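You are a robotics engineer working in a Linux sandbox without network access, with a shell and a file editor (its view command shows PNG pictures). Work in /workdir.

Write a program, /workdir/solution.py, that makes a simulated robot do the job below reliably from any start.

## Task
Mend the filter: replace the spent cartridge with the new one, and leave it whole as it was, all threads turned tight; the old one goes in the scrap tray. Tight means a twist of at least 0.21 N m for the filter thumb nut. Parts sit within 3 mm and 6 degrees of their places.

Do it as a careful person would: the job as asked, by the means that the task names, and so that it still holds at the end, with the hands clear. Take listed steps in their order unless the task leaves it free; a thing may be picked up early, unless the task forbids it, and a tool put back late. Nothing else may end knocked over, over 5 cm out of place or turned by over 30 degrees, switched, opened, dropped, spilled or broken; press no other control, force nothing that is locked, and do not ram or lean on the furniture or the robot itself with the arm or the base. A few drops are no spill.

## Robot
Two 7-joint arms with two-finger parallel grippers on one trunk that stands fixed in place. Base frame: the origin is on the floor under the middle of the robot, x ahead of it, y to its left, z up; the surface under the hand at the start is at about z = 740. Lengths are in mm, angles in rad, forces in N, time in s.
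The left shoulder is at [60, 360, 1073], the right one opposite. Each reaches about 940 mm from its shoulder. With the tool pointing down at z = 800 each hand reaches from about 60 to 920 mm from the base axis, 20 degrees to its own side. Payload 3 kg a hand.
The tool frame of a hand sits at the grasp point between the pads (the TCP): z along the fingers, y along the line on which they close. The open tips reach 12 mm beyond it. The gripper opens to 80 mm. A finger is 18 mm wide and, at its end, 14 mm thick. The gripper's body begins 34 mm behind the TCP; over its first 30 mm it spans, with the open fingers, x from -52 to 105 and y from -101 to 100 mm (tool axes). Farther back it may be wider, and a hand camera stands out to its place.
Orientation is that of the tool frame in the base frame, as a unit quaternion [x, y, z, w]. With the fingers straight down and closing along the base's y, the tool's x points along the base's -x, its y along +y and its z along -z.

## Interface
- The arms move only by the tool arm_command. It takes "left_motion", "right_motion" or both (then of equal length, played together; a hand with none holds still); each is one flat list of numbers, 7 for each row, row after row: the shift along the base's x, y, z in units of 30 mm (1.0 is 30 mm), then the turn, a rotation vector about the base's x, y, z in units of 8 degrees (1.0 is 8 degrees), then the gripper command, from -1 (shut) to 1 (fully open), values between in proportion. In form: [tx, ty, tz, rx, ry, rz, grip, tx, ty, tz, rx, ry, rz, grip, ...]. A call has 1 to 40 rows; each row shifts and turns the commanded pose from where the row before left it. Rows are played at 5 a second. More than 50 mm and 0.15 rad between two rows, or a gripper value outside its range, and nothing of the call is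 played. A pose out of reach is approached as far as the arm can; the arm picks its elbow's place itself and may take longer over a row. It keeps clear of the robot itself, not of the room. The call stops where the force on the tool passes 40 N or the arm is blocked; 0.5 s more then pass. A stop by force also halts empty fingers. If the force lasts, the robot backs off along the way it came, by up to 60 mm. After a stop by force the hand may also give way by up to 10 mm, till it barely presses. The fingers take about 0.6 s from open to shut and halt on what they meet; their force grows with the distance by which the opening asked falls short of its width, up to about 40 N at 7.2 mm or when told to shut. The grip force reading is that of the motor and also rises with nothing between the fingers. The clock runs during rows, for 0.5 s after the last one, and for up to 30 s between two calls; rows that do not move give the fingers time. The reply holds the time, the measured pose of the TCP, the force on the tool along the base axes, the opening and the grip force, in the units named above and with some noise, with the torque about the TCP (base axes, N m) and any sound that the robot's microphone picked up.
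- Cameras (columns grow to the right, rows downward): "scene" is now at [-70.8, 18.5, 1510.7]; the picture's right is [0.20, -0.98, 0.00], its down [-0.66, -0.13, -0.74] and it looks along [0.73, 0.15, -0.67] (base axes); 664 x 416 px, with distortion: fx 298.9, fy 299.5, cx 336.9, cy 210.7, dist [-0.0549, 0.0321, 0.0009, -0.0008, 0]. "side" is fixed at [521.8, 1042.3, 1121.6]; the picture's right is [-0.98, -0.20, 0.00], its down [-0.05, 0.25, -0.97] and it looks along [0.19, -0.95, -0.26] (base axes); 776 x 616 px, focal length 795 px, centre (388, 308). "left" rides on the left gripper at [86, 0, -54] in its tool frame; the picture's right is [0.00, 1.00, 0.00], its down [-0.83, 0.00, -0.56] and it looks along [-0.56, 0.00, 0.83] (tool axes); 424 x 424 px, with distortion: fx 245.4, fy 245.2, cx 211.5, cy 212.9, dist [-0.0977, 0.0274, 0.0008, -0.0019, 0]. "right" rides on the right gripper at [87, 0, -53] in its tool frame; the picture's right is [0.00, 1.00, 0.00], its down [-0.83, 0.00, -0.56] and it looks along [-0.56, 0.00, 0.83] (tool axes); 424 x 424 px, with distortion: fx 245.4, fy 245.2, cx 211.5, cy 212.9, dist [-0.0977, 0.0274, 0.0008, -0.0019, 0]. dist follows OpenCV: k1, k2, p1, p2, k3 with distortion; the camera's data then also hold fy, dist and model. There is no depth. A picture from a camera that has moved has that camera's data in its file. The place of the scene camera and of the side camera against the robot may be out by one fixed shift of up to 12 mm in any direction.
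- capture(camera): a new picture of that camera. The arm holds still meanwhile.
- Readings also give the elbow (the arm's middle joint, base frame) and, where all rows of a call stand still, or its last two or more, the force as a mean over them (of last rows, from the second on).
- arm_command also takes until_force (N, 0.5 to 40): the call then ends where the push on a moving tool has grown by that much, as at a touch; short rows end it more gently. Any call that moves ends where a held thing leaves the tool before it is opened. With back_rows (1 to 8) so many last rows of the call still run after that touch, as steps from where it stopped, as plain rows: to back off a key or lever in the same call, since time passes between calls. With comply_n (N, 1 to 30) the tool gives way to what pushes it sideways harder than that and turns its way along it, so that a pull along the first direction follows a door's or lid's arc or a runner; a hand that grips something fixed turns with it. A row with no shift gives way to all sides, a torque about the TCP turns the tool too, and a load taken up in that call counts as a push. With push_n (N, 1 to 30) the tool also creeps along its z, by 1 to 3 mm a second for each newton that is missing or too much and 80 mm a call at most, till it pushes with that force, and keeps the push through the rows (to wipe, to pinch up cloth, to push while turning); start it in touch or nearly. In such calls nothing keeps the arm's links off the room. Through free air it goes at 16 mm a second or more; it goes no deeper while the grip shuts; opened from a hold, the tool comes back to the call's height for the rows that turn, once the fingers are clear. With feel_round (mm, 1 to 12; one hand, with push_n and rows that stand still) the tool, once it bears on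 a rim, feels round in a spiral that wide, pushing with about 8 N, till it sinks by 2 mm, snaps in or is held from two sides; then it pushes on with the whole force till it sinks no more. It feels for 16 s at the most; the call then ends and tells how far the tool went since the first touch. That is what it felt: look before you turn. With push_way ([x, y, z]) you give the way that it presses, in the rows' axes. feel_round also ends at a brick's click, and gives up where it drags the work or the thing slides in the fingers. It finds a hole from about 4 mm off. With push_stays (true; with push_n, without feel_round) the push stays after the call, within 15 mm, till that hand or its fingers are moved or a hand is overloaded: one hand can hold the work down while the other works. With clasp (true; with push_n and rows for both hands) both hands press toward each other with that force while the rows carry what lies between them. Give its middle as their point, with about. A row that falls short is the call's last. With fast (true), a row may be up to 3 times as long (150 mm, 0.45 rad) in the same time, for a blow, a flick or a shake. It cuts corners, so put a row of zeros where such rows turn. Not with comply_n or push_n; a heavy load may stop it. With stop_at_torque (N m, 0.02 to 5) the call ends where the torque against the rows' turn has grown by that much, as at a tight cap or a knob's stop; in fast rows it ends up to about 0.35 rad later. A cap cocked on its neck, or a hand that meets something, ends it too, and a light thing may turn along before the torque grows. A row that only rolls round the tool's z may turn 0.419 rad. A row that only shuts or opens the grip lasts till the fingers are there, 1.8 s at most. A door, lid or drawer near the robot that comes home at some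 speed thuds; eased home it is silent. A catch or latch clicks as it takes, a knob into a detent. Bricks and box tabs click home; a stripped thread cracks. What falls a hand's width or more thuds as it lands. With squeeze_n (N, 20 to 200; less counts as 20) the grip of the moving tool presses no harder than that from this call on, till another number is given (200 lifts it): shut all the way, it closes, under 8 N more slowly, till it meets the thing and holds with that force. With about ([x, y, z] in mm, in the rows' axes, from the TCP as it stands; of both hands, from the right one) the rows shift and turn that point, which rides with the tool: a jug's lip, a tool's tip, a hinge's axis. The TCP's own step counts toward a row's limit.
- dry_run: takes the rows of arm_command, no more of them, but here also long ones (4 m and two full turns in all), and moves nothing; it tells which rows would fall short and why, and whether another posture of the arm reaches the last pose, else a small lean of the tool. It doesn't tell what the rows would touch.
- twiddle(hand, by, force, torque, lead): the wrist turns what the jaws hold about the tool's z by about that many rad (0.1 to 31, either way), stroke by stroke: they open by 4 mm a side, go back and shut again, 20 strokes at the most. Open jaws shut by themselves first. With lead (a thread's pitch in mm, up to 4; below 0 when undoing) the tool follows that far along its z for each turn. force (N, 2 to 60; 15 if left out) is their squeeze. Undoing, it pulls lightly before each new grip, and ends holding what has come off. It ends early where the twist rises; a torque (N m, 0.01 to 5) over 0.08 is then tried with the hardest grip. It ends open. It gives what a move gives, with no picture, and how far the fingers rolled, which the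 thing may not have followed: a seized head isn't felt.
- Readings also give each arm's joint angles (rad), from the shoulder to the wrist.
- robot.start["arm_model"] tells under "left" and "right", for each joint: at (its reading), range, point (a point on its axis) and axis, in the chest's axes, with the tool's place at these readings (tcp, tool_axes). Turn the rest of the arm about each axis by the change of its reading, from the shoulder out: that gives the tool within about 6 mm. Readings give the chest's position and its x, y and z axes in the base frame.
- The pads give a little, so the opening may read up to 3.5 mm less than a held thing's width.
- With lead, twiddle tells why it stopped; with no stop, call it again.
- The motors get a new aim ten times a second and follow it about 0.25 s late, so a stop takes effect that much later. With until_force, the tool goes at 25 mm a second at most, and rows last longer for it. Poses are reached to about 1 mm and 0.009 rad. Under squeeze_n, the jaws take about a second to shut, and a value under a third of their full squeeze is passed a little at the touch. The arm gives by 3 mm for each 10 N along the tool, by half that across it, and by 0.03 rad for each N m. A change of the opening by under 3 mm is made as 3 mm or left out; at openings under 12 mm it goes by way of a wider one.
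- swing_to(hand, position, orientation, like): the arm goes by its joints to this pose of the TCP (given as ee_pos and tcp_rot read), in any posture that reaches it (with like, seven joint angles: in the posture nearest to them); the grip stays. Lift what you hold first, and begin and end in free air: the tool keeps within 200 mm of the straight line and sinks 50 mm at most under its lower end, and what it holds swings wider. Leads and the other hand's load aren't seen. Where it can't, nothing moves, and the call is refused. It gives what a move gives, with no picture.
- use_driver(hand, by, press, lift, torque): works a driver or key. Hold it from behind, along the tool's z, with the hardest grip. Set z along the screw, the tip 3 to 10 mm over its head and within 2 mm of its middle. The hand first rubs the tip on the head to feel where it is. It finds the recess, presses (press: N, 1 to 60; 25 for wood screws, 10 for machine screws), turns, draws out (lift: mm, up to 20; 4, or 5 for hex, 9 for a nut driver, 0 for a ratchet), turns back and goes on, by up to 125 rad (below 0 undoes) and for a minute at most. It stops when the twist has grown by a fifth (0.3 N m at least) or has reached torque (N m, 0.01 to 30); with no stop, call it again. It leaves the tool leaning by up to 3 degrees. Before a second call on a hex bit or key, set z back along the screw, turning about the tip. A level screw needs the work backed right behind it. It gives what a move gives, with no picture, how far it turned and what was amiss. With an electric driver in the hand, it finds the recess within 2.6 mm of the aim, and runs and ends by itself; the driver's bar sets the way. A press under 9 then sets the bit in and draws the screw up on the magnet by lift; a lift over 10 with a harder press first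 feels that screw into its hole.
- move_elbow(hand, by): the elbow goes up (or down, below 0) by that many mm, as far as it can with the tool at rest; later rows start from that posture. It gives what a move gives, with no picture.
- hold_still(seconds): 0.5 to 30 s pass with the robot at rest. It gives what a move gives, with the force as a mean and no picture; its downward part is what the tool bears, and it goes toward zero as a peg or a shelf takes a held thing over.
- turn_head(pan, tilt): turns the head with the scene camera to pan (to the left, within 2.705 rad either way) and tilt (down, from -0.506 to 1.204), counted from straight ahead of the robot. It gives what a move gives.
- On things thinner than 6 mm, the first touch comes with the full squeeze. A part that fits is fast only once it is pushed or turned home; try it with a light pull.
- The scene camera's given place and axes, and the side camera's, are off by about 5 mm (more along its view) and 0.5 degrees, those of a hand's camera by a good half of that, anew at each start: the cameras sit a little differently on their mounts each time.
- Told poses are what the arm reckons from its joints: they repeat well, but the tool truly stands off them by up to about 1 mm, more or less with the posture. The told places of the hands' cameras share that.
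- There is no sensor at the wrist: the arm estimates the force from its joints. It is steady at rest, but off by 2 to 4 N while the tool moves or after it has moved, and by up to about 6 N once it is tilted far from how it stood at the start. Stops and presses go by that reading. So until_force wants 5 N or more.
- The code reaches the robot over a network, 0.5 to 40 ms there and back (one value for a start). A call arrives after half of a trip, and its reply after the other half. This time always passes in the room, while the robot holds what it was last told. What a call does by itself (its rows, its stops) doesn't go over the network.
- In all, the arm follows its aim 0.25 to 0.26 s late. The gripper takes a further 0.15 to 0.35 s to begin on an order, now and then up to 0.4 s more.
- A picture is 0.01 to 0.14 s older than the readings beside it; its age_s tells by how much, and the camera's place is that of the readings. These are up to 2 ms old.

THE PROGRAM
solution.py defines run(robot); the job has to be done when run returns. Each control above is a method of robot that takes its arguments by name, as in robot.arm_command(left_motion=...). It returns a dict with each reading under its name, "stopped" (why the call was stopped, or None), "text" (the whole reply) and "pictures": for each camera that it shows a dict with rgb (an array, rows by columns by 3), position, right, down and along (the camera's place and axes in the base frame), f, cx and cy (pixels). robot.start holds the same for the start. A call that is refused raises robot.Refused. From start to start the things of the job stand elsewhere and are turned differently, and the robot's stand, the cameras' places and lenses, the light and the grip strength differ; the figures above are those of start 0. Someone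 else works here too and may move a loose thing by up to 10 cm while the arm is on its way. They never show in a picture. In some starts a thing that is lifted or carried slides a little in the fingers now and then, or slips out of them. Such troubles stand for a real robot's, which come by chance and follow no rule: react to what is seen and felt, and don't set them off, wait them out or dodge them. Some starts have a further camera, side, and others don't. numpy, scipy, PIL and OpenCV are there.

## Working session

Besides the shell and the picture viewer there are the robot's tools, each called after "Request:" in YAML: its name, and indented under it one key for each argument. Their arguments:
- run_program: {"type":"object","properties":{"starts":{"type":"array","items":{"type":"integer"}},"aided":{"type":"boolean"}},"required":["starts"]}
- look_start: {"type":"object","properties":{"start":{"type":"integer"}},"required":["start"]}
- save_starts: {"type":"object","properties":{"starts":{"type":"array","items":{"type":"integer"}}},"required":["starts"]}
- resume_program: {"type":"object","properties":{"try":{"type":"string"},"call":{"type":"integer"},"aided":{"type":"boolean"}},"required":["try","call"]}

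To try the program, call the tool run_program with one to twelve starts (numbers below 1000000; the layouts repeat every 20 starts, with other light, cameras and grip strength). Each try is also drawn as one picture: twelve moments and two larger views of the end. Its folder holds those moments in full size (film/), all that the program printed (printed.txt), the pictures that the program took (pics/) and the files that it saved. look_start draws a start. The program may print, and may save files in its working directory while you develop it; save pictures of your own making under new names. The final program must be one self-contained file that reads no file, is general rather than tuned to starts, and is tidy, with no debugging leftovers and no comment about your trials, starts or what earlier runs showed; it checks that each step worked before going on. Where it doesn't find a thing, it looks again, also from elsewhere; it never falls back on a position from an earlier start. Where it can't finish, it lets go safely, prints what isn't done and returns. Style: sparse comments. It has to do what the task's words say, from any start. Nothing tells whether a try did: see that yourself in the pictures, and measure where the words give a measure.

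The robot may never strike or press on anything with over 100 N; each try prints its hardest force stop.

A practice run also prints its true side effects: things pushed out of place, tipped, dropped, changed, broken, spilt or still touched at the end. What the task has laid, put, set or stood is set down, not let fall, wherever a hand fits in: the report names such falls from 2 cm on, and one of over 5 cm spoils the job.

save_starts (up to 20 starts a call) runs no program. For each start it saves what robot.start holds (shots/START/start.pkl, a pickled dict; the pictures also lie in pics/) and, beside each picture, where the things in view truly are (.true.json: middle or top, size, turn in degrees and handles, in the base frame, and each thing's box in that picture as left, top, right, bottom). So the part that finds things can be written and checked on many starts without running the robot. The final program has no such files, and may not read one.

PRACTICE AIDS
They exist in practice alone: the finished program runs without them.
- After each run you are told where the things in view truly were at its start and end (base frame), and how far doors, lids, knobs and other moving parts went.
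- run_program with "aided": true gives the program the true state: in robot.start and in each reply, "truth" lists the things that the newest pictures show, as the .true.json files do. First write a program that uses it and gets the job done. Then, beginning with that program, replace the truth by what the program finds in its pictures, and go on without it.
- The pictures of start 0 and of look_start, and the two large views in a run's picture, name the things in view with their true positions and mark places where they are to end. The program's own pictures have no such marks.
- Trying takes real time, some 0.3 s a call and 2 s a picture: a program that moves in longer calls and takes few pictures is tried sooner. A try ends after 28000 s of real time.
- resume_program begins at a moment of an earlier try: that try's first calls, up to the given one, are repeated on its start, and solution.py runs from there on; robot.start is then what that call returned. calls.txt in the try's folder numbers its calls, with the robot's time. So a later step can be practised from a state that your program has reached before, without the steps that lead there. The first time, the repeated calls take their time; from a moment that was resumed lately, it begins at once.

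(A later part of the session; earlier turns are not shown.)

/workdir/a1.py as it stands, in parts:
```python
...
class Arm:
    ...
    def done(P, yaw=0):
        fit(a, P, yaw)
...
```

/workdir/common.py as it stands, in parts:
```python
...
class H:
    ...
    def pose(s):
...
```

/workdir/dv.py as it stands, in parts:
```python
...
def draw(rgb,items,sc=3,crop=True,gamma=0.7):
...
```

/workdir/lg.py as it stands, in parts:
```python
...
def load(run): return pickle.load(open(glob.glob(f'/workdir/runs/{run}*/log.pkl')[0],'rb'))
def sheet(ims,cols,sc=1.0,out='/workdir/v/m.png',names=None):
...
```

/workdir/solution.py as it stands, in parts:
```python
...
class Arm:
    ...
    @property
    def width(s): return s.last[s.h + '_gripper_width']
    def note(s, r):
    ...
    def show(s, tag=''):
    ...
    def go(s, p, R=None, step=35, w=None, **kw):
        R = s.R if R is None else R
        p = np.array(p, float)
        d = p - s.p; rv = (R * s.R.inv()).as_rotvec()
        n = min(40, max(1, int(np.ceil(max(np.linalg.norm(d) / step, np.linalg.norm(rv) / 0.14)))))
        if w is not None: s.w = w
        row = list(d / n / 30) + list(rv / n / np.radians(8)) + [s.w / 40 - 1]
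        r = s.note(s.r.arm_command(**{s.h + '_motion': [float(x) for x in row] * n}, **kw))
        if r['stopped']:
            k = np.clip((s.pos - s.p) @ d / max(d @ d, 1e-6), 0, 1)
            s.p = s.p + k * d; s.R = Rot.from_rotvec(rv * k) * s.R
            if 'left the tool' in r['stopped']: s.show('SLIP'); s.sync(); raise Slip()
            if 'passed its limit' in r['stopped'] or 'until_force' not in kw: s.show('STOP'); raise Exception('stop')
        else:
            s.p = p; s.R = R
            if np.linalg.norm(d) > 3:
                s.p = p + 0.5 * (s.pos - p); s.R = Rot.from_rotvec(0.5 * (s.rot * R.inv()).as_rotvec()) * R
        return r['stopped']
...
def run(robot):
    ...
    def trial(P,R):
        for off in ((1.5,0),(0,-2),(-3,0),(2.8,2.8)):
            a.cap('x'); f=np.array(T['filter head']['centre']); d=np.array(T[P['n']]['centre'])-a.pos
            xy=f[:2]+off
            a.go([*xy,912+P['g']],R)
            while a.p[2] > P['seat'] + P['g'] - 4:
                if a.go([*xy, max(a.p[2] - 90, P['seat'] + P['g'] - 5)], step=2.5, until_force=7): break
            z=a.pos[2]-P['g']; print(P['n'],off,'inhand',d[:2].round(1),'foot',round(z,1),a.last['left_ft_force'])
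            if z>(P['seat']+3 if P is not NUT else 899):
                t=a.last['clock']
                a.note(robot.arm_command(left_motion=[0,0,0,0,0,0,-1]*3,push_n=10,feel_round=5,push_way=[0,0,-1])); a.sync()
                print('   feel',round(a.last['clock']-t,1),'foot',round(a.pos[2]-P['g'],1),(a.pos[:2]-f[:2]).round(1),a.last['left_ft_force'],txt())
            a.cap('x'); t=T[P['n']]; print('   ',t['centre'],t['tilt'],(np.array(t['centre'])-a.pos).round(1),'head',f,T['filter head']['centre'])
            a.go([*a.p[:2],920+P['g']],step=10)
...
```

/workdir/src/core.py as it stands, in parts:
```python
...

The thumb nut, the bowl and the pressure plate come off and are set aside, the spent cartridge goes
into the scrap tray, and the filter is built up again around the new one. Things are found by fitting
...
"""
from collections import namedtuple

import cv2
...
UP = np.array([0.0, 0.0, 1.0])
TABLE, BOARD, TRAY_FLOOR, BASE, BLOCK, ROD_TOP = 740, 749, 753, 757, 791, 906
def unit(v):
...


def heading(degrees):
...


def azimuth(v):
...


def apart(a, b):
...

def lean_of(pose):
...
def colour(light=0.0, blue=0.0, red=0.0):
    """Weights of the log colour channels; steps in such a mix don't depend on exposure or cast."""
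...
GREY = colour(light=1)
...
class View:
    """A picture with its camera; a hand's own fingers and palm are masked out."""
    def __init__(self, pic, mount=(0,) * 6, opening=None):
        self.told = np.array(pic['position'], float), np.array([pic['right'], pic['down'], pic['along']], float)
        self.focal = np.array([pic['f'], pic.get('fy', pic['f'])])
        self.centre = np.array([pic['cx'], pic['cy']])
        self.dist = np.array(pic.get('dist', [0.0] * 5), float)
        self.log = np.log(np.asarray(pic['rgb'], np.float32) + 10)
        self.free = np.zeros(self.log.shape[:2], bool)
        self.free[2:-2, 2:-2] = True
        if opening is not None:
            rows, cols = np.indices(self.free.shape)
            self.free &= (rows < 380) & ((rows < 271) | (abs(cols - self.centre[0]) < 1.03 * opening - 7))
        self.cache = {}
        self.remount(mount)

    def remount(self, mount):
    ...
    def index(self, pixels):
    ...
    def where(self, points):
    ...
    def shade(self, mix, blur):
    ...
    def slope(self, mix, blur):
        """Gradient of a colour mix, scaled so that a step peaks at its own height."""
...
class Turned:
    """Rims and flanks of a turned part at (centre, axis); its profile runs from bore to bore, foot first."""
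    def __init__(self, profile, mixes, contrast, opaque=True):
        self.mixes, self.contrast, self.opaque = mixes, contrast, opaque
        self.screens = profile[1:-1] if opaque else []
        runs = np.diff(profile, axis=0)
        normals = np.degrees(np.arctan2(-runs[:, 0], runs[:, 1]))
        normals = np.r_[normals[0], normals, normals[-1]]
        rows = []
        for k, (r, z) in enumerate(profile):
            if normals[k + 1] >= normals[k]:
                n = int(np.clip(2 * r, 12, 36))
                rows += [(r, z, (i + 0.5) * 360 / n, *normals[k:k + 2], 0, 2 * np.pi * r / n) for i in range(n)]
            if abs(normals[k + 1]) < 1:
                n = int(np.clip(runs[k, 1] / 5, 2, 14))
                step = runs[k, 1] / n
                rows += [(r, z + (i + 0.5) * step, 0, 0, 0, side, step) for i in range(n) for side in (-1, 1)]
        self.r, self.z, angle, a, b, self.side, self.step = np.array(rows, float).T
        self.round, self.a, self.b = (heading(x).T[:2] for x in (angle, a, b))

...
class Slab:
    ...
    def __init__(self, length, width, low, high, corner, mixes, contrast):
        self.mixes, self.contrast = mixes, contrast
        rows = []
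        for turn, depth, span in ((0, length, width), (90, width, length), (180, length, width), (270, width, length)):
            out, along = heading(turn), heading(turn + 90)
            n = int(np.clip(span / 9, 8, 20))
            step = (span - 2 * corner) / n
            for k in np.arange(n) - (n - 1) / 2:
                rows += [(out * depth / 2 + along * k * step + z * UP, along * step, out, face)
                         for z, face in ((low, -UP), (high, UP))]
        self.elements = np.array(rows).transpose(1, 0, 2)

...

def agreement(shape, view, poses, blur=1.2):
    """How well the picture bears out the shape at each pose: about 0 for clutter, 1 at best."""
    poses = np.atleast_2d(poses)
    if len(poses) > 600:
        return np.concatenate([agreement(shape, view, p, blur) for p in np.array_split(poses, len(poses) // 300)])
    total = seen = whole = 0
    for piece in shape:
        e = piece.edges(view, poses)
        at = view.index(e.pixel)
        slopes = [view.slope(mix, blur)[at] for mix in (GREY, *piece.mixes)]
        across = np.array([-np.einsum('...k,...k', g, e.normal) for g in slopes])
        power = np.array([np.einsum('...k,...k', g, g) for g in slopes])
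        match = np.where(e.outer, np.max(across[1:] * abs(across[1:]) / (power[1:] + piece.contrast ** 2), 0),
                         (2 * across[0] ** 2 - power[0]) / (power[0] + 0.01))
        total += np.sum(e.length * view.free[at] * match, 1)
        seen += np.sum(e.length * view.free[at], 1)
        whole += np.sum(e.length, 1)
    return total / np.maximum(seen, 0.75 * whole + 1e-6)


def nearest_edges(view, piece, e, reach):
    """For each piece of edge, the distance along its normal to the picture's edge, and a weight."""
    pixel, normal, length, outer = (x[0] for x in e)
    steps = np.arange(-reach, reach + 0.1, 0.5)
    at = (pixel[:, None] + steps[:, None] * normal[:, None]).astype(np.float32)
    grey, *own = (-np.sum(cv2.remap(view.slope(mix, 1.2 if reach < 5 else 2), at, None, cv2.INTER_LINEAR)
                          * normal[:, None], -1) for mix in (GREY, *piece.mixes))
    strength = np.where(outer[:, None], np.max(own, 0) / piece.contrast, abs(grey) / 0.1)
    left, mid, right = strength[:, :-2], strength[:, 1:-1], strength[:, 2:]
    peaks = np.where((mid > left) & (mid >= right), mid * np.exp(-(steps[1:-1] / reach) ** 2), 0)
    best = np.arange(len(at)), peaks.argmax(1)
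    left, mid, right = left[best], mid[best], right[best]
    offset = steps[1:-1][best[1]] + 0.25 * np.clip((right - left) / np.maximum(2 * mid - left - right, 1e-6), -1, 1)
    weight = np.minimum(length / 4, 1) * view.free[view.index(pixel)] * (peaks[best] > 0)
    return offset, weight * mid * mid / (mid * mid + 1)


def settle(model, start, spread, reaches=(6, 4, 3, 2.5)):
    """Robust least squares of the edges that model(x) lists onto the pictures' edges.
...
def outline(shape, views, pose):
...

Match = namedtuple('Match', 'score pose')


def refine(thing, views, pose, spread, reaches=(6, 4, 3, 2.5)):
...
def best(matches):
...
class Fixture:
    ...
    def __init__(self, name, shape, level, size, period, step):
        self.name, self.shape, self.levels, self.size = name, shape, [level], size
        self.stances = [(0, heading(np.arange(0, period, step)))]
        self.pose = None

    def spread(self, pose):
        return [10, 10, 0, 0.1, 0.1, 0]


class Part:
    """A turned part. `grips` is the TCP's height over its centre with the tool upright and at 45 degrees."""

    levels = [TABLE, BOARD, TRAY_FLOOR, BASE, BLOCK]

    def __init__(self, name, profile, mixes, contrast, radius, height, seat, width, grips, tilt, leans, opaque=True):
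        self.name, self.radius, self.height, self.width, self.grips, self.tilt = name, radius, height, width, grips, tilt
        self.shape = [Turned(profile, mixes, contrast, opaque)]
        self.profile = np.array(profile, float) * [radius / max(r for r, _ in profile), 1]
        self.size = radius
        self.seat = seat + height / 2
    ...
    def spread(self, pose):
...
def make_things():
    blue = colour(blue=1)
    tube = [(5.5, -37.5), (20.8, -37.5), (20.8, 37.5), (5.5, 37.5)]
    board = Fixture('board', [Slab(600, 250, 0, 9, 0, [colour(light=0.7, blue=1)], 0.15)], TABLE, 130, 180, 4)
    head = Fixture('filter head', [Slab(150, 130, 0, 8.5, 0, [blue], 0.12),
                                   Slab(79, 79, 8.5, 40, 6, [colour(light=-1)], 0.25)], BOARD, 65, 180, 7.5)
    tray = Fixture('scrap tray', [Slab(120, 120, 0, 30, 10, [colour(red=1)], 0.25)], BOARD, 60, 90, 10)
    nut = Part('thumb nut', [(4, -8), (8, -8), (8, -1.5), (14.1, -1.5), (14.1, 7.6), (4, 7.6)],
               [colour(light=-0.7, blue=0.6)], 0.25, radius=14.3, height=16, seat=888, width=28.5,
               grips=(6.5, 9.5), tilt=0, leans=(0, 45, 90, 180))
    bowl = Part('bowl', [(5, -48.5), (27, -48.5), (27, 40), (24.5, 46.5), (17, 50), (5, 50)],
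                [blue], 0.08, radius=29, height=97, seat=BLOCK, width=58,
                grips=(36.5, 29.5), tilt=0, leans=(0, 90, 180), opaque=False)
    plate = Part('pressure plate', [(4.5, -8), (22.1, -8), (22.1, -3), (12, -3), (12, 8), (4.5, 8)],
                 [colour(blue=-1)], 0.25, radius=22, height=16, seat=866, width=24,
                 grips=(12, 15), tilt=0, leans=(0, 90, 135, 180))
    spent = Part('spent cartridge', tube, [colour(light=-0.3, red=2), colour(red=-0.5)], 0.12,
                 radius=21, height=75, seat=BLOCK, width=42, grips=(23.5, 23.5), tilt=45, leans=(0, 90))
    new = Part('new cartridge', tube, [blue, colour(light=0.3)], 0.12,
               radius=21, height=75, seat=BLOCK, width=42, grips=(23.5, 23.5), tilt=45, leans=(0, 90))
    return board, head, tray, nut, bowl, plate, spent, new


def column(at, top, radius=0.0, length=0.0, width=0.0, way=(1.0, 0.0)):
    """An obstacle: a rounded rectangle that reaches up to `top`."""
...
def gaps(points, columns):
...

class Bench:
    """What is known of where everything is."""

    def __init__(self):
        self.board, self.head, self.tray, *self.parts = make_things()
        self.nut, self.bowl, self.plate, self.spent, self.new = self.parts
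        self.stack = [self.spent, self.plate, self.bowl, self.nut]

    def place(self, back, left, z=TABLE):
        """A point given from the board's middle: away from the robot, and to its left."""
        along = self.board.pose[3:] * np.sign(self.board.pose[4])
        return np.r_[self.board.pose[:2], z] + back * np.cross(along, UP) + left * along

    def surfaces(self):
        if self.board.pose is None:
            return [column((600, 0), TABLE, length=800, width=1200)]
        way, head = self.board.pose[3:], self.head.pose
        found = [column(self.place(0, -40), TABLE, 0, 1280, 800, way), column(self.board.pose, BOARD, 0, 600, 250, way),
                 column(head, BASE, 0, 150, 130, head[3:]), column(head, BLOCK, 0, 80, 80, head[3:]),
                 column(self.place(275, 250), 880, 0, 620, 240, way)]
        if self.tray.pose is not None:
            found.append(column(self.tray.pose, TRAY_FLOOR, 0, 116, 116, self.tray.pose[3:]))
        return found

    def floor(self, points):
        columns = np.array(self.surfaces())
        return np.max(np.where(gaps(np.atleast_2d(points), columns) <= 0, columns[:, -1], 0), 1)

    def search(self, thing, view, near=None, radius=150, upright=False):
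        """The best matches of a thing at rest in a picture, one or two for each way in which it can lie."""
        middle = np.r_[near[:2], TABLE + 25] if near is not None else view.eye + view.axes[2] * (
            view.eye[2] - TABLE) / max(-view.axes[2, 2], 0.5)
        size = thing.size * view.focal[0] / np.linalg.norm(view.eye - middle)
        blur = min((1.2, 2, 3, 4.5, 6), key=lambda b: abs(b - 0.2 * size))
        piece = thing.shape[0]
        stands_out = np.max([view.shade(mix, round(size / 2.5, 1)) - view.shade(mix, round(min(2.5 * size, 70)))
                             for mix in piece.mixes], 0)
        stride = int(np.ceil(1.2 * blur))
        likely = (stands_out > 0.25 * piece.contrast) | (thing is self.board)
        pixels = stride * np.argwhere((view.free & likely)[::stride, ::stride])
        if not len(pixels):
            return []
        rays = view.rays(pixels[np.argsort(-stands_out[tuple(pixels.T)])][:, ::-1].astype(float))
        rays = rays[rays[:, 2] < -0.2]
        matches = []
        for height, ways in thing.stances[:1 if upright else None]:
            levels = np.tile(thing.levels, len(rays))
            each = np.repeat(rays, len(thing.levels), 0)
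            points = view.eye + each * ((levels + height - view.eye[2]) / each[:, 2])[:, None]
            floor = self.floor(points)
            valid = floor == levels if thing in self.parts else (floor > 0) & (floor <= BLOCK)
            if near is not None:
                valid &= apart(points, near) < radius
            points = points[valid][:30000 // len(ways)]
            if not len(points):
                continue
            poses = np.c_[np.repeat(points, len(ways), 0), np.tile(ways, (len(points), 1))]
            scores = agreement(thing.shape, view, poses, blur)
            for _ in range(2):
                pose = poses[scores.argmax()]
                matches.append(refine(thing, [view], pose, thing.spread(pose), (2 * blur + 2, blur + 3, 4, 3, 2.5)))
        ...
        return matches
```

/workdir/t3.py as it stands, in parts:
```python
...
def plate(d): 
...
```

View /workdir/v/m.png

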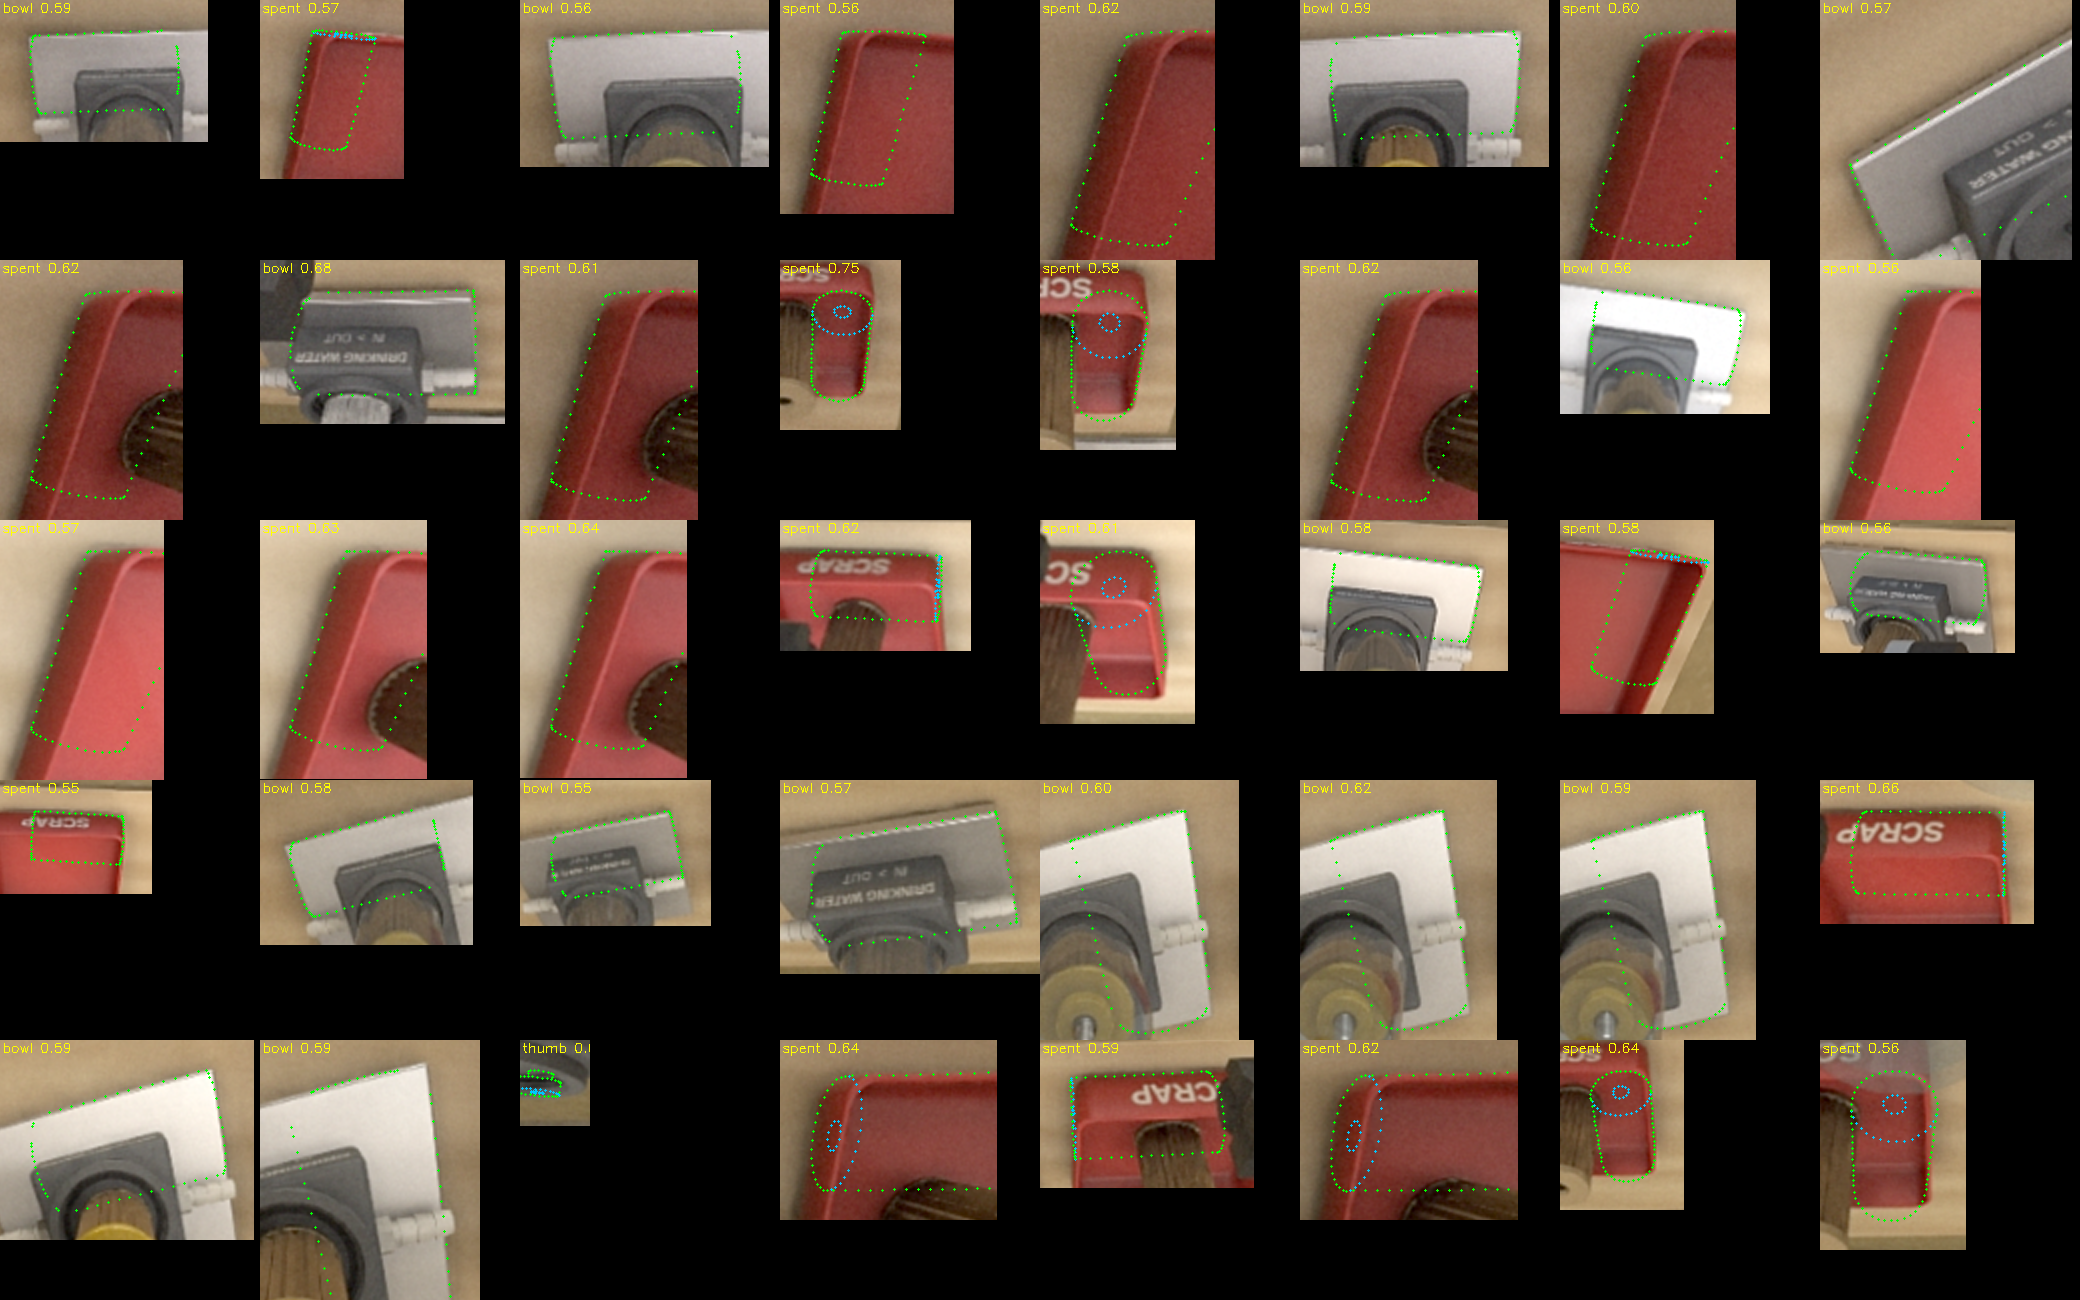

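```bash
cd /workdir && python - <<'EOF'
s=open('src/core.py').read()
s=s.replace("TABLE, 130, 180, 4)","TABLE, 55, 180, 4)")
s=s.replace("self.mixes, self.contrast, self.opaque = mixes, contrast, opaque","self.mixes, self.contrast, self.opaque = mixes, contrast, opaque\n        self.blur = 1.2 if opaque else 2.5")
s=s.replace("        self.mixes, self.contrast = mixes, contrast\n        rows","        self.mixes, self.contrast, self.blur = mixes, contrast, 1.2\n        rows")
s=s.replace("def agreement(shape, view, poses, blur=1.2):","def agreement(shape, view, poses, blur=0):")
s=s.replace("slopes = [view.slope(mix, blur)[at]","slopes = [view.slope(mix, max(blur, piece.blur))[at]")
s=s.replace("""    grey, *own = (-np.sum(cv2.remap(view.slope(mix, 1.2 if reach < 5 else 2), at, None, cv2.INTER_LINEAR)
                          * normal[:, None], -1) for mix in (GREY, *piece.mixes))""","""    blur = max(piece.blur, 2 * (reach > 5))
    grey, *own = (-np.sum(cv2.remap(view.slope(mix, blur), at, None, cv2.INTER_LINEAR) * normal[:, None], -1)
                  for mix in (GREY, *piece.mixes))""")
open('src/core.py','w').write(s)
EOF
python t8.py | cut -c1-70 | awk '{printf "%s ; ", $8}'; echo
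cat > t10.py <<'EOF'
from dv import *
from core import *
from scipy.optimize import minimize
CAL=pickle.load(open('cal.pkl','rb'))
blue=colour(blue=1); G=[]
for run,idx,ax in (('006_start1',[18,46,47],UP),('006_start2',[48],heading(70)),('006_start3',[17],heading(102)),('006_start4',None,UP)):
    L=load(run); n='filter bowl'
    if idx is None:
        idx=[i for i,e in enumerate(L) if e['tag'] in('far '+n,'near '+n) and e['all'][n]['centre'][2]<800][-2:]
    E=[L[i] for i in idx]; c=np.array(E[-1]['all'][n]['centre']); c[2]=788.5 if ax[2] else 769
    print(run,idx,[e['all'][n]['centre'] for e in E])
    G.append((E,[View(e['pic'],CAL[run][:6],e['w']) for e in E],np.r_[c,ax]))
def shape(d): return [Turned([(5,d[1]),(d[0],d[1]),(d[0],d[2]),(d[3],d[4]),(d[5],d[6]),(5,d[6])],[blue],0.08,False)]
class T: pass
def ev(d,show=False):
    t=T(); t.shape=shape(d); S=[];ims=[]
    for E,V,p in G:
        m=refine(t,V,p,[5,5,0]+[0.3*(p[5]==0)]*2+[0]); S.append(m.score)
        if show:
            q=p.copy(); q[3:]*=-1; o=refine(t,V,q,[5,5,0]+[0.3*(p[5]==0)]*2+[0])
            print('  ',round(m.score,2),'flipped',round(o.score,2),m.pose[:3]-p[:3]); ims+=[draw(e['pic']['rgb'],outline(t.shape,[v],m.pose),2) for e,v in zip(E,V)]
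    if show: sheet(ims,4)
    return np.mean(S)
d=np.array([27,-48.5,40,24.5,46.5,17,50.])
print(ev(d,True))
for step in (2,1,0.5):
  for it in range(2):
    for k in range(7):
        C=[d+np.eye(7)[k]*s for s in (0,-step,step)]; S=[ev(c) for c in C]; d=C[int(np.argmax(S))]
print(d,ev(d,True))
EOF
python t10.py
```

```text
board ; board ; board ; board ; board ; board ; board ; board ; board ; board ; board ; board ; board ; board ; board ; board ; board ; board ; board ; board ; 
006_start1 [18, 46, 47] [[414.0, 273.0, 789.0], [414.0, 273.0, 789.0], [414.0, 273.0, 789.0]]
006_start2 [48] [[397.0, 329.0, 769.0]]
006_start3 [17] [[375.0, 325.0, 769.0]]
006_start4 [59, 60] [[447.0, 338.0, 789.0], [447.0, 338.0, 789.0]]
   0.75 flipped 0.77 [0.96 0.41 0.  ]
   0.75 flipped 0.71 [-0.33 -0.41  0.  ]
   0.83 flipped 0.79 [2.08 1.76 0.  ]
   0.69 flipped 0.72 [-2.11 -0.96  0.  ]
0.7553732345461913
   0.76 flipped 0.76 [-1.2   0.32  0.  ]
   0.86 flipped 0.85 [ 1.83 -0.47  0.  ]
   0.87 flipped 0.84 [0.06 2.14 0.  ]
   0.72 flipped 0.67 [-4.21 -0.42  0.  ]
[ 25.  -49.5  38.   25.5  45.5  16.   50. ] 0.8042964373160493
```

View /workdir/v/m.png

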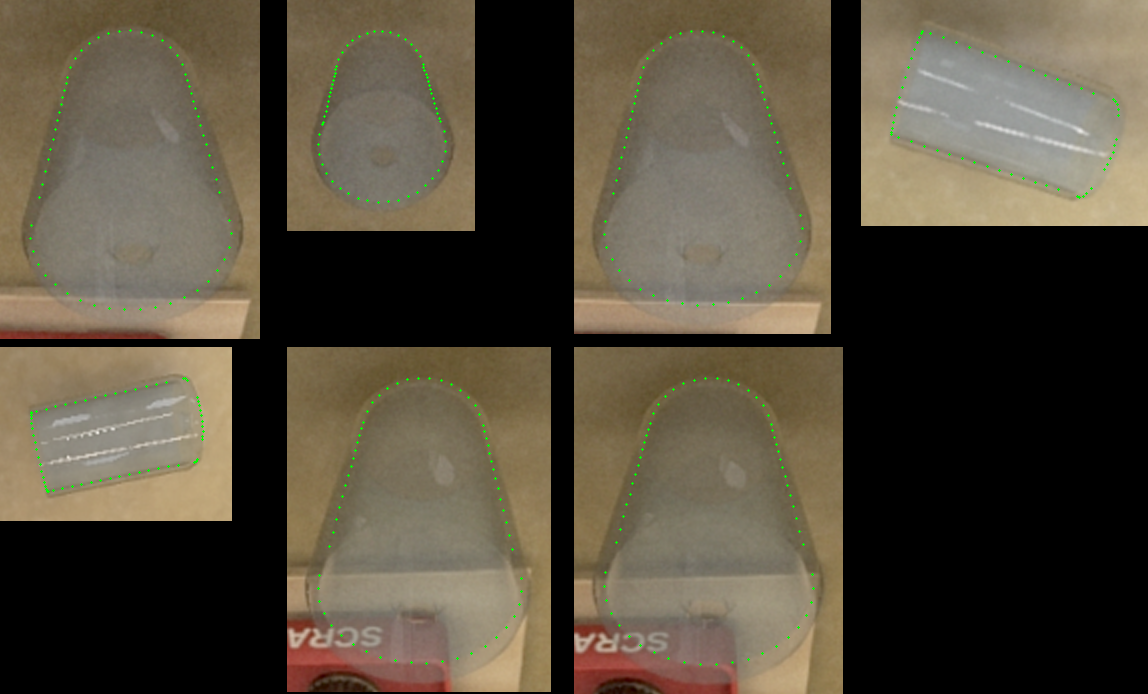

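```bash
cd /workdir && python t8.py | awk '{printf "%s %s; ", $9,$10}'; echo; cat > t10b.py <<'EOF'
exec(open('t10.py').read().split('def shape')[0])
def corner(R,top,rho): return [(R-rho+rho*np.cos(a),top-rho+rho*np.sin(a)) for a in np.radians([0,30,60,90])]
def shape(d):
    a=Turned([(5,-48.5),(d[0],-48.5),*corner(d[0],d[1],d[2]),(5,d[1])],[blue],0.06,False)
    b=Turned([(5,d[5]),(d[3],d[5]),(d[3],d[4]),(5,d[4])],[blue],0.06,False)
    h=Turned([(0,d[7]-d[8]),(d[6],d[7]-d[8]),(d[6],d[7]),(0,d[7])],[colour(blue=-1)],0.06,False)
    for p in (a,b,h): p.blur=BL
    return [a,b,h]
exec('class T: pass\ndef ev'+open('t10.py').read().split('def ev')[1].split('d=np.array')[0])
for BL in (1.2,1.7):
  d=np.array([29,48.5,10,25.3,42,-48.5,5,48,1.])
  print(ev(d,True))
  for step in (2,1,0.5):
    for k in range(8):
        C=[d+np.eye(9)[k]*s*(0.4 if k in(0,3,6) else 1) for s in (0,-step,step)]; S=[ev(c) for c in C]; d=C[int(np.argmax(S))]
  print(d,ev(d,True))
EOF
python t10b.py
```

```text
0.84/0.65 13; 0.85/0.65 ?; 0.81/0.65 9; 0.77/0.58 23; 0.88/0.68 12; 0.82/0.65 11; 0.84/0.64 ?; 0.88/0.66 ?; 0.65/0.52 ?; 0.76/0.54 6; 0.81/0.61 ?; 0.73/0.57 ?; 0.86/0.69 5; 0.89/0.66 ?; 0.83/0.63 ?; 0.88/0.71 6; 0.80/0.59 ?; 0.57/0.45 ?; 0.83/0.61 31; 0.81/0.70 ?; 
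006_start1 [18, 46, 47] [[414.0, 273.0, 789.0], [414.0, 273.0, 789.0], [414.0, 273.0, 789.0]]
006_start2 [48] [[397.0, 329.0, 769.0]]
006_start3 [17] [[375.0, 325.0, 769.0]]
006_start4 [59, 60] [[447.0, 338.0, 789.0], [447.0, 338.0, 789.0]]
   0.59 flipped 0.52 [3.05 0.15 0.  ]
   0.61 flipped 0.58 [ 1.89 -1.88  0.  ]
   0.68 flipped 0.61 [-0.01  1.11  0.  ]
   0.5 flipped 0.4 [ 0.88 -0.68  0.  ]
0.595237208405096
   0.69 flipped 0.68 [1.27 0.68 0.  ]
   0.75 flipped 0.64 [ 2.4  -0.49  0.  ]
   0.78 flipped 0.73 [0.53 1.22 0.  ]
   0.64 flipped 0.62 [-0.53 -0.85  0.  ]
[ 27.8  50.5   8.   26.1  42.  -50.5   3.6  47.5   1. ] 0.715640114191703
   0.67 flipped 0.6 [ 2.99 -0.32  0.  ]
   0.7 flipped 0.66 [ 1.62 -1.64  0.  ]
   0.77 flipped 0.71 [0.25 1.39 0.  ]
   0.56 flipped 0.5 [ 0.27 -0.27  0.  ]
0.674364948396009
   0.77 flipped 0.76 [1.04 0.57 0.  ]
   0.8 flipped 0.72 [ 2.16 -1.26  0.  ]
   0.82 flipped 0.8 [0.42 1.41 0.  ]
   0.72 flipped 0.71 [-1.55 -0.87  0.  ]
[ 27.6  50.5   7.   25.9  43.  -50.5   3.6  48.5   1. ] 0.7761945448394549
```

View /workdir/v/m.png

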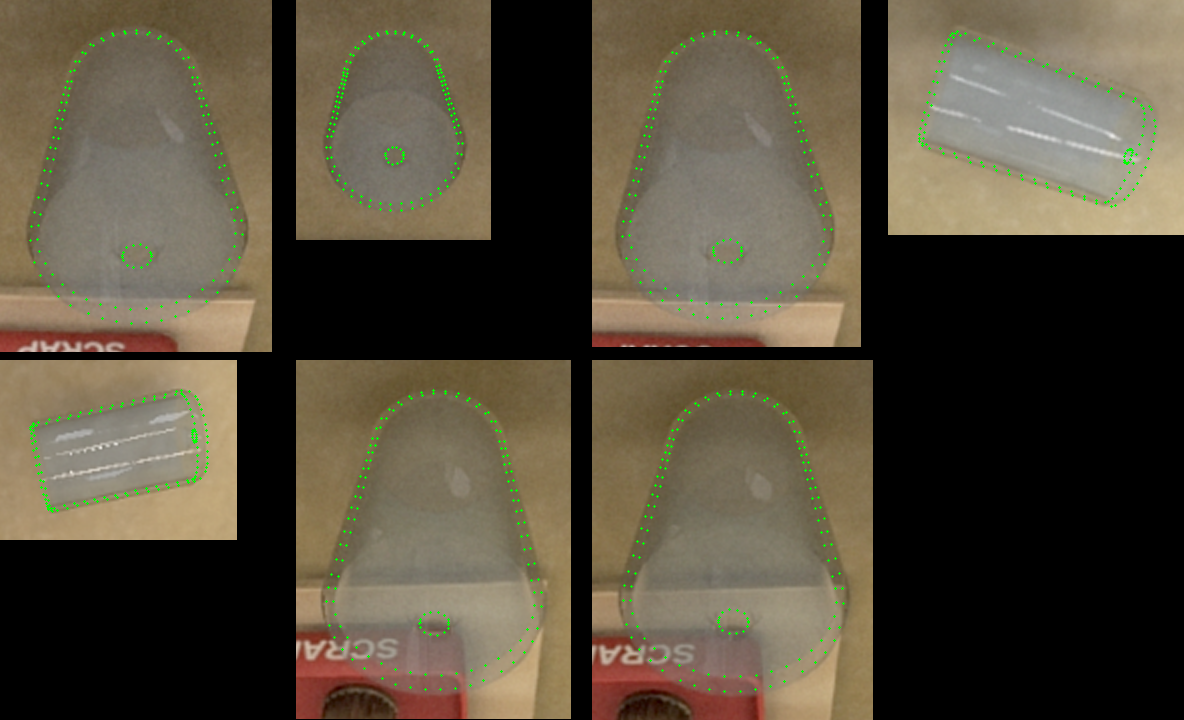

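```bash
cd /workdir && python - <<'EOF'
s=open('src/core.py').read()
s=s.replace("from collections import namedtuple\n","import copy\nfrom collections import namedtuple\n")
s=s.replace("""        self.cache = {}
        self.remount(mount)
""","""        self.taken = np.zeros_like(self.free)
        self.cache = {}
        self.remount(mount)

    def less(self, things):
        \"\"\"The same view, in which the outlines of these things count for nothing else.\"\"\"
        mask = np.zeros(self.free.shape, np.uint8)
        for thing in things:
            pixel, normal, length, outer = (x[0] for x in thing.shape[0].edges(self, thing.pose[None]))
            along = normal[:, ::-1] * [-1, 1] * (np.minimum(length, 40)[:, None] / 2 + 1)
            cv2.polylines(mask, np.rint(np.stack([pixel - along, pixel + along], 1)[outer]).astype(np.int32), False, 1, 6)
        view = copy.copy(self)
        view.taken = mask > 0
        return view

    def share(self, thing):
        \"\"\"How much of a thing's outline lies in the picture.\"\"\"
        e = thing.shape[0].edges(self, thing.pose[None])
        return np.sum(e.length * self.free[self.index(e.pixel)]) / (np.sum(e.length) + 1e-6)
""")
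s=s.replace("total += np.sum(e.length * view.free[at] * match, 1)","total += np.sum(e.length * view.free[at] * np.where(view.taken[at], 0, match), 1)")
s=s[:s.index("class Bench:")]
s=s.replace("""                [blue], 0.08, radius=29,""","""                [blue], 0.08, radius=29,""")
s=s.replace("""        self.pose = None

    def rest(self, lean):""","""        self.pose = None

    def obstacle(self):
        lean = lean_of(self.pose)
        top = self.pose[2] + self.rest(180 - lean)
        if not 10 < lean < 170:
            return column(self.pose, top, self.radius)
        length = self.height * np.sin(np.radians(lean)) + 2 * self.radius * abs(self.pose[5])
        return column(self.pose, top, 0, length, 2 * self.radius, unit(self.pose[3:5]))

    def points(self, pose):
        across = unit(np.cross(pose[3:], [0.3, 0.9, 0.1]))
        ring = heading(np.arange(0, 360, 30.0))[:, :2] @ [across, np.cross(pose[3:], across)]
        return np.concatenate([pose[:3] + z * pose[3:] + r * ring for r, z in [*self.profile, self.profile[1] * [0.6, 1]]])

    def rest(self, lean):""")
s+='''class Bench:
    """What is known of where everything is."""

    def __init__(self):
        self.board, self.head, self.tray, *self.parts = make_things()
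        self.nut, self.bowl, self.plate, self.spent, self.new = self.parts
        self.stack = [self.spent, self.plate, self.bowl, self.nut]

    def loose(self):
        return [part for part in self.parts if part.pose is not None and part not in self.stack]

    def seated(self, part):
        return np.r_[self.head.pose[:2], part.seat, UP]

    def put_head(self, pose):
        for part in self.stack:
            if part.pose is None:
                part.pose = np.r_[pose[:2], part.seat, UP]
            else:
                part.pose[:2] += pose[:2] - self.head.pose[:2]
        self.head.pose = pose

    def place(self, back, left, z=TABLE):
        """A point given from the board's middle: away from the robot, and to its left."""
        along = self.board.pose[3:] * np.sign(self.board.pose[4])
        return np.r_[self.board.pose[:2], z] + back * np.cross(along, UP) + left * along

    def surfaces(self):
        """Table, board, filter head, tray floor, and the leaflet's stand behind the board."""
        if self.board.pose is None:
            return [column((600, 0), TABLE, length=800, width=1200)]
        way, head = self.board.pose[3:], self.head.pose
        found = [column(self.place(0, -40), TABLE, 0, 1280, 800, way), column(self.board.pose, BOARD, 0, 600, 250, way),
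                 column(head, BASE, 0, 150, 130, head[3:]), column(head, BLOCK, 0, 80, 80, head[3:]),
                 column(self.place(275, 250), 880, 0, 620, 240, way)]
        if self.tray.pose is not None:
            found.append(column(self.tray.pose, TRAY_FLOOR, 0, 116, 116, self.tray.pose[3:]))
        return found

    def obstacles(self, without=None):
        found = self.surfaces() + [column((0, 0), TABLE, 3000)]
        if self.board.pose is not None:
            way, head = self.board.pose[3:], self.head.pose
            found += [column(head, 783, 0, 152, 16, head[3:]), column(head, 797, 37), column(head, ROD_TOP, 4),
                      column(self.place(300, 250), 1010, 0, 620, 200, way),
                      column(self.place(0, -760), 2000, 0, 200, 2000, way)]
        if self.tray.pose is not None:
            for out in heading(azimuth(self.tray.pose[3:]) + np.arange(0, 360, 90)):
                found.append(column(self.tray.pose[:3] + 58.5 * out, BOARD + 30, 0, 3, 120, out))
        return np.array(found + [p.obstacle() for p in self.parts if p.pose is not None and p is not without])

    def floor(self, points):
        columns = np.array(self.surfaces())
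        return np.max(np.where(gaps(np.atleast_2d(points), columns) <= 0, columns[:, -1], 0), 1)

    def rise(self, points, beside, above, without=None):
        """How far these points have to go up to be clear of everything; below 0 if they have room to spare."""
        columns = self.obstacles(without)
        return np.max(np.where(gaps(points, columns) < beside, columns[:, -1] + above - points[:, 2:], -1000))

    def in_tray(self, part):
        inside = column(self.tray.pose, 0, 0, 90, 90, self.tray.pose[3:])
        low = part.pose[2] - part.rest(lean_of(part.pose)) < TRAY_FLOOR + 6
        return low and gaps(part.pose[None], [inside])[0, 0] <= 0

    def unexplained(self, view, thing):
        known = [t for t in (self.head, self.tray, *self.loose()) if t.pose is not None and t is not thing]
        return view.less(known) if thing in self.parts else view

    def search(self, thing, view, near=None, radius=150):
        """The best matches of a thing at rest in a picture, two for each way in which it can lie."""
        view = self.unexplained(view, thing)
        middle = np.r_[near[:2], TABLE + 25] if near is not None else view.eye + view.axes[2] * (
            view.eye[2] - TABLE) / max(-view.axes[2, 2], 0.5)
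        size = thing.size * view.focal[0] / np.linalg.norm(view.eye - middle)
        blur = min((1.2, 2, 3, 4.5, 6), key=lambda b: abs(b - 0.2 * size))
        piece = thing.shape[0]
        stands_out = np.max([view.shade(mix, round(size / 2.5, 1)) - view.shade(mix, round(min(2.5 * size, 70)))
                             for mix in piece.mixes], 0)
        stride = int(np.ceil(1.2 * blur))
        likely = (stands_out > 0.25 * piece.contrast) | (thing is self.board)
        pixels = stride * np.argwhere((view.free & likely)[::stride, ::stride])
        if not len(pixels):
            return []
        rays = view.rays(pixels[np.argsort(-stands_out[tuple(pixels.T)])][:, ::-1].astype(float))
        rays = rays[rays[:, 2] < -0.2]
        levels, rays = np.tile(thing.levels, len(rays)), np.repeat(rays, len(thing.levels), 0)
        matches = []
        for height, ways in thing.stances:
            points = view.eye + rays * ((levels + height - view.eye[2]) / rays[:, 2])[:, None]
            floor = self.floor(points)
            valid = floor == levels if thing in self.parts else (floor > 0) & (floor <= BLOCK)
            if near is not None:
                valid &= apart(points, near) < radius
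            points = points[valid][:60000 // len(ways)]
            if not len(points):
                continue
            poses = np.c_[np.repeat(points, len(ways), 0), np.tile(ways, (len(points), 1))]
            scores = agreement(thing.shape, view, poses, blur)
            for _ in range(2):
                pose = poses[scores.argmax()]
                matches.append(refine(thing, [view], pose, thing.spread(pose), (2 * blur + 2, blur + 3, 4, 3, 2.5)))
                scores[apart(poses, pose) < 0.7 * thing.size] = -1
        return sorted(matches, key=lambda m: -m.score)

    def track(self, thing, view, tolerance):
        """Checks a thing against a picture and follows it if it has moved. False if it isn't seen there."""
        match = refine(thing, [self.unexplained(view, thing)], thing.pose, thing.spread(thing.pose))
        if match.score < SURE:
            moved = best(self.search(thing, view, thing.pose))
            if moved.score > max(LIKELY, match.score + 0.12):
                match = moved
        if match.score < LIKELY:
            return False
        if apart(match.pose, thing.pose) > tolerance or abs(match.pose[3:] @ thing.pose[3:]) < 0.99:
            if thing is self.head:
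                self.put_head(match.pose)
            else:
                thing.pose = match.pose
        return True

    def refresh(self, view):
        for thing in (self.head, self.tray, *self.loose()):
            if view.share(thing) > 0.7:
                self.track(thing, view, 4)
'''
s=s.replace("Match = namedtuple('Match', 'score pose')\n","Match = namedtuple('Match', 'score pose')\nPOSSIBLE, LIKELY, SURE = 0.35, 0.47, 0.6\n")
open('src/core.py','w').write(s)
EOF
cat > src/arm.py <<'EOF'


# ---------------------------------------------------------------- the arms

class Setback(Exception):
    """A step went wrong in a way that another attempt may mend."""


class Stuck(Exception):
    """The job can't be finished."""


def orientation(yaw, tilt):
    """The tool points down, turned by yaw; a tilt swings its tips ahead and its camera down."""
    return Rot.from_euler('ZY', [yaw, -tilt], degrees=True) * Rot.from_quat([0, 1, 0, 0])


def turned(turn, pose, shift=0):
    return np.r_[turn.apply(pose[:3]) + shift, turn.apply(pose[3:])]


def hand_points(opening):
    """Points on the fingers, the gripper's body, its camera and the wrist, in the tool frame."""
    body = [(x, y, -34 - 0.25 * abs(x)) for x in np.linspace(-52, 52, 11) for y in np.linspace(-101, 101, 21)]
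    sides = [(x, y, z) for x in (-52, 52) for y in np.linspace(-101, 101, 17) for z in (-62, -80, -100)]
    camera = [(x, y, z) for x, z in ((66, -38), (80, -34), (93, -34), (105, -34), (108, -52), (112, -70), (95, -88))
              for y in (-22, -8, 8, 22)]
    fingers = [(x, side * (opening / 2 + y), z) for side in (-1, 1) for x in (-9, 0, 9)
               for y, z in ((0, 12), (7, 12), (14, 12), (0, -5), (15, -8), (23, -19), (32, -30))]
    wrist = [(*58 * way[:2], z) for way in heading(np.arange(0, 360, 20)) for z in (-125, -160, -200, -240, -280)]
    return np.array(body + sides + camera + fingers + wrist)


class Arm:
    """One arm. Rows are relative, so it keeps the pose that was last asked for."""

    CAMERA = np.array([86.0, 0.0, -54.0])

    def __init__(self, robot, side):
        self.robot, self.side = robot, side
        self.sign = 1 if side == 'left' else -1
        self.shoulder = np.array([60.0, 360.0 * self.sign, 1073.0])
        self.opening = 80.0
        self.mount = None
        self.part = self.hold = None
        self.adopt(robot.start)

    def reading(self, name):
        return np.array(self.reply[f'{self.side}_{name}'], float)

    def adopt(self, reply):
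        self.reply = reply
        self.at, self.turn = self.reading('ee_pos'), Rot.from_quat(self.reading('tcp_rot'))
        _, across, along = self.turn.as_matrix().T
        wound = self.bearing(self.at) + self.sign * np.degrees(self.reading('joint angles')[6])
        yaw = wound + (azimuth(across) - 90 - wound + 180) % 360 - 180
        self.angles = np.array([yaw, np.degrees(np.arctan2(along @ heading(yaw), -along[2]))])

    def bearing(self, point):
        return azimuth(point[:2] - self.shoulder[:2])

    def windings(self, point, yaw):
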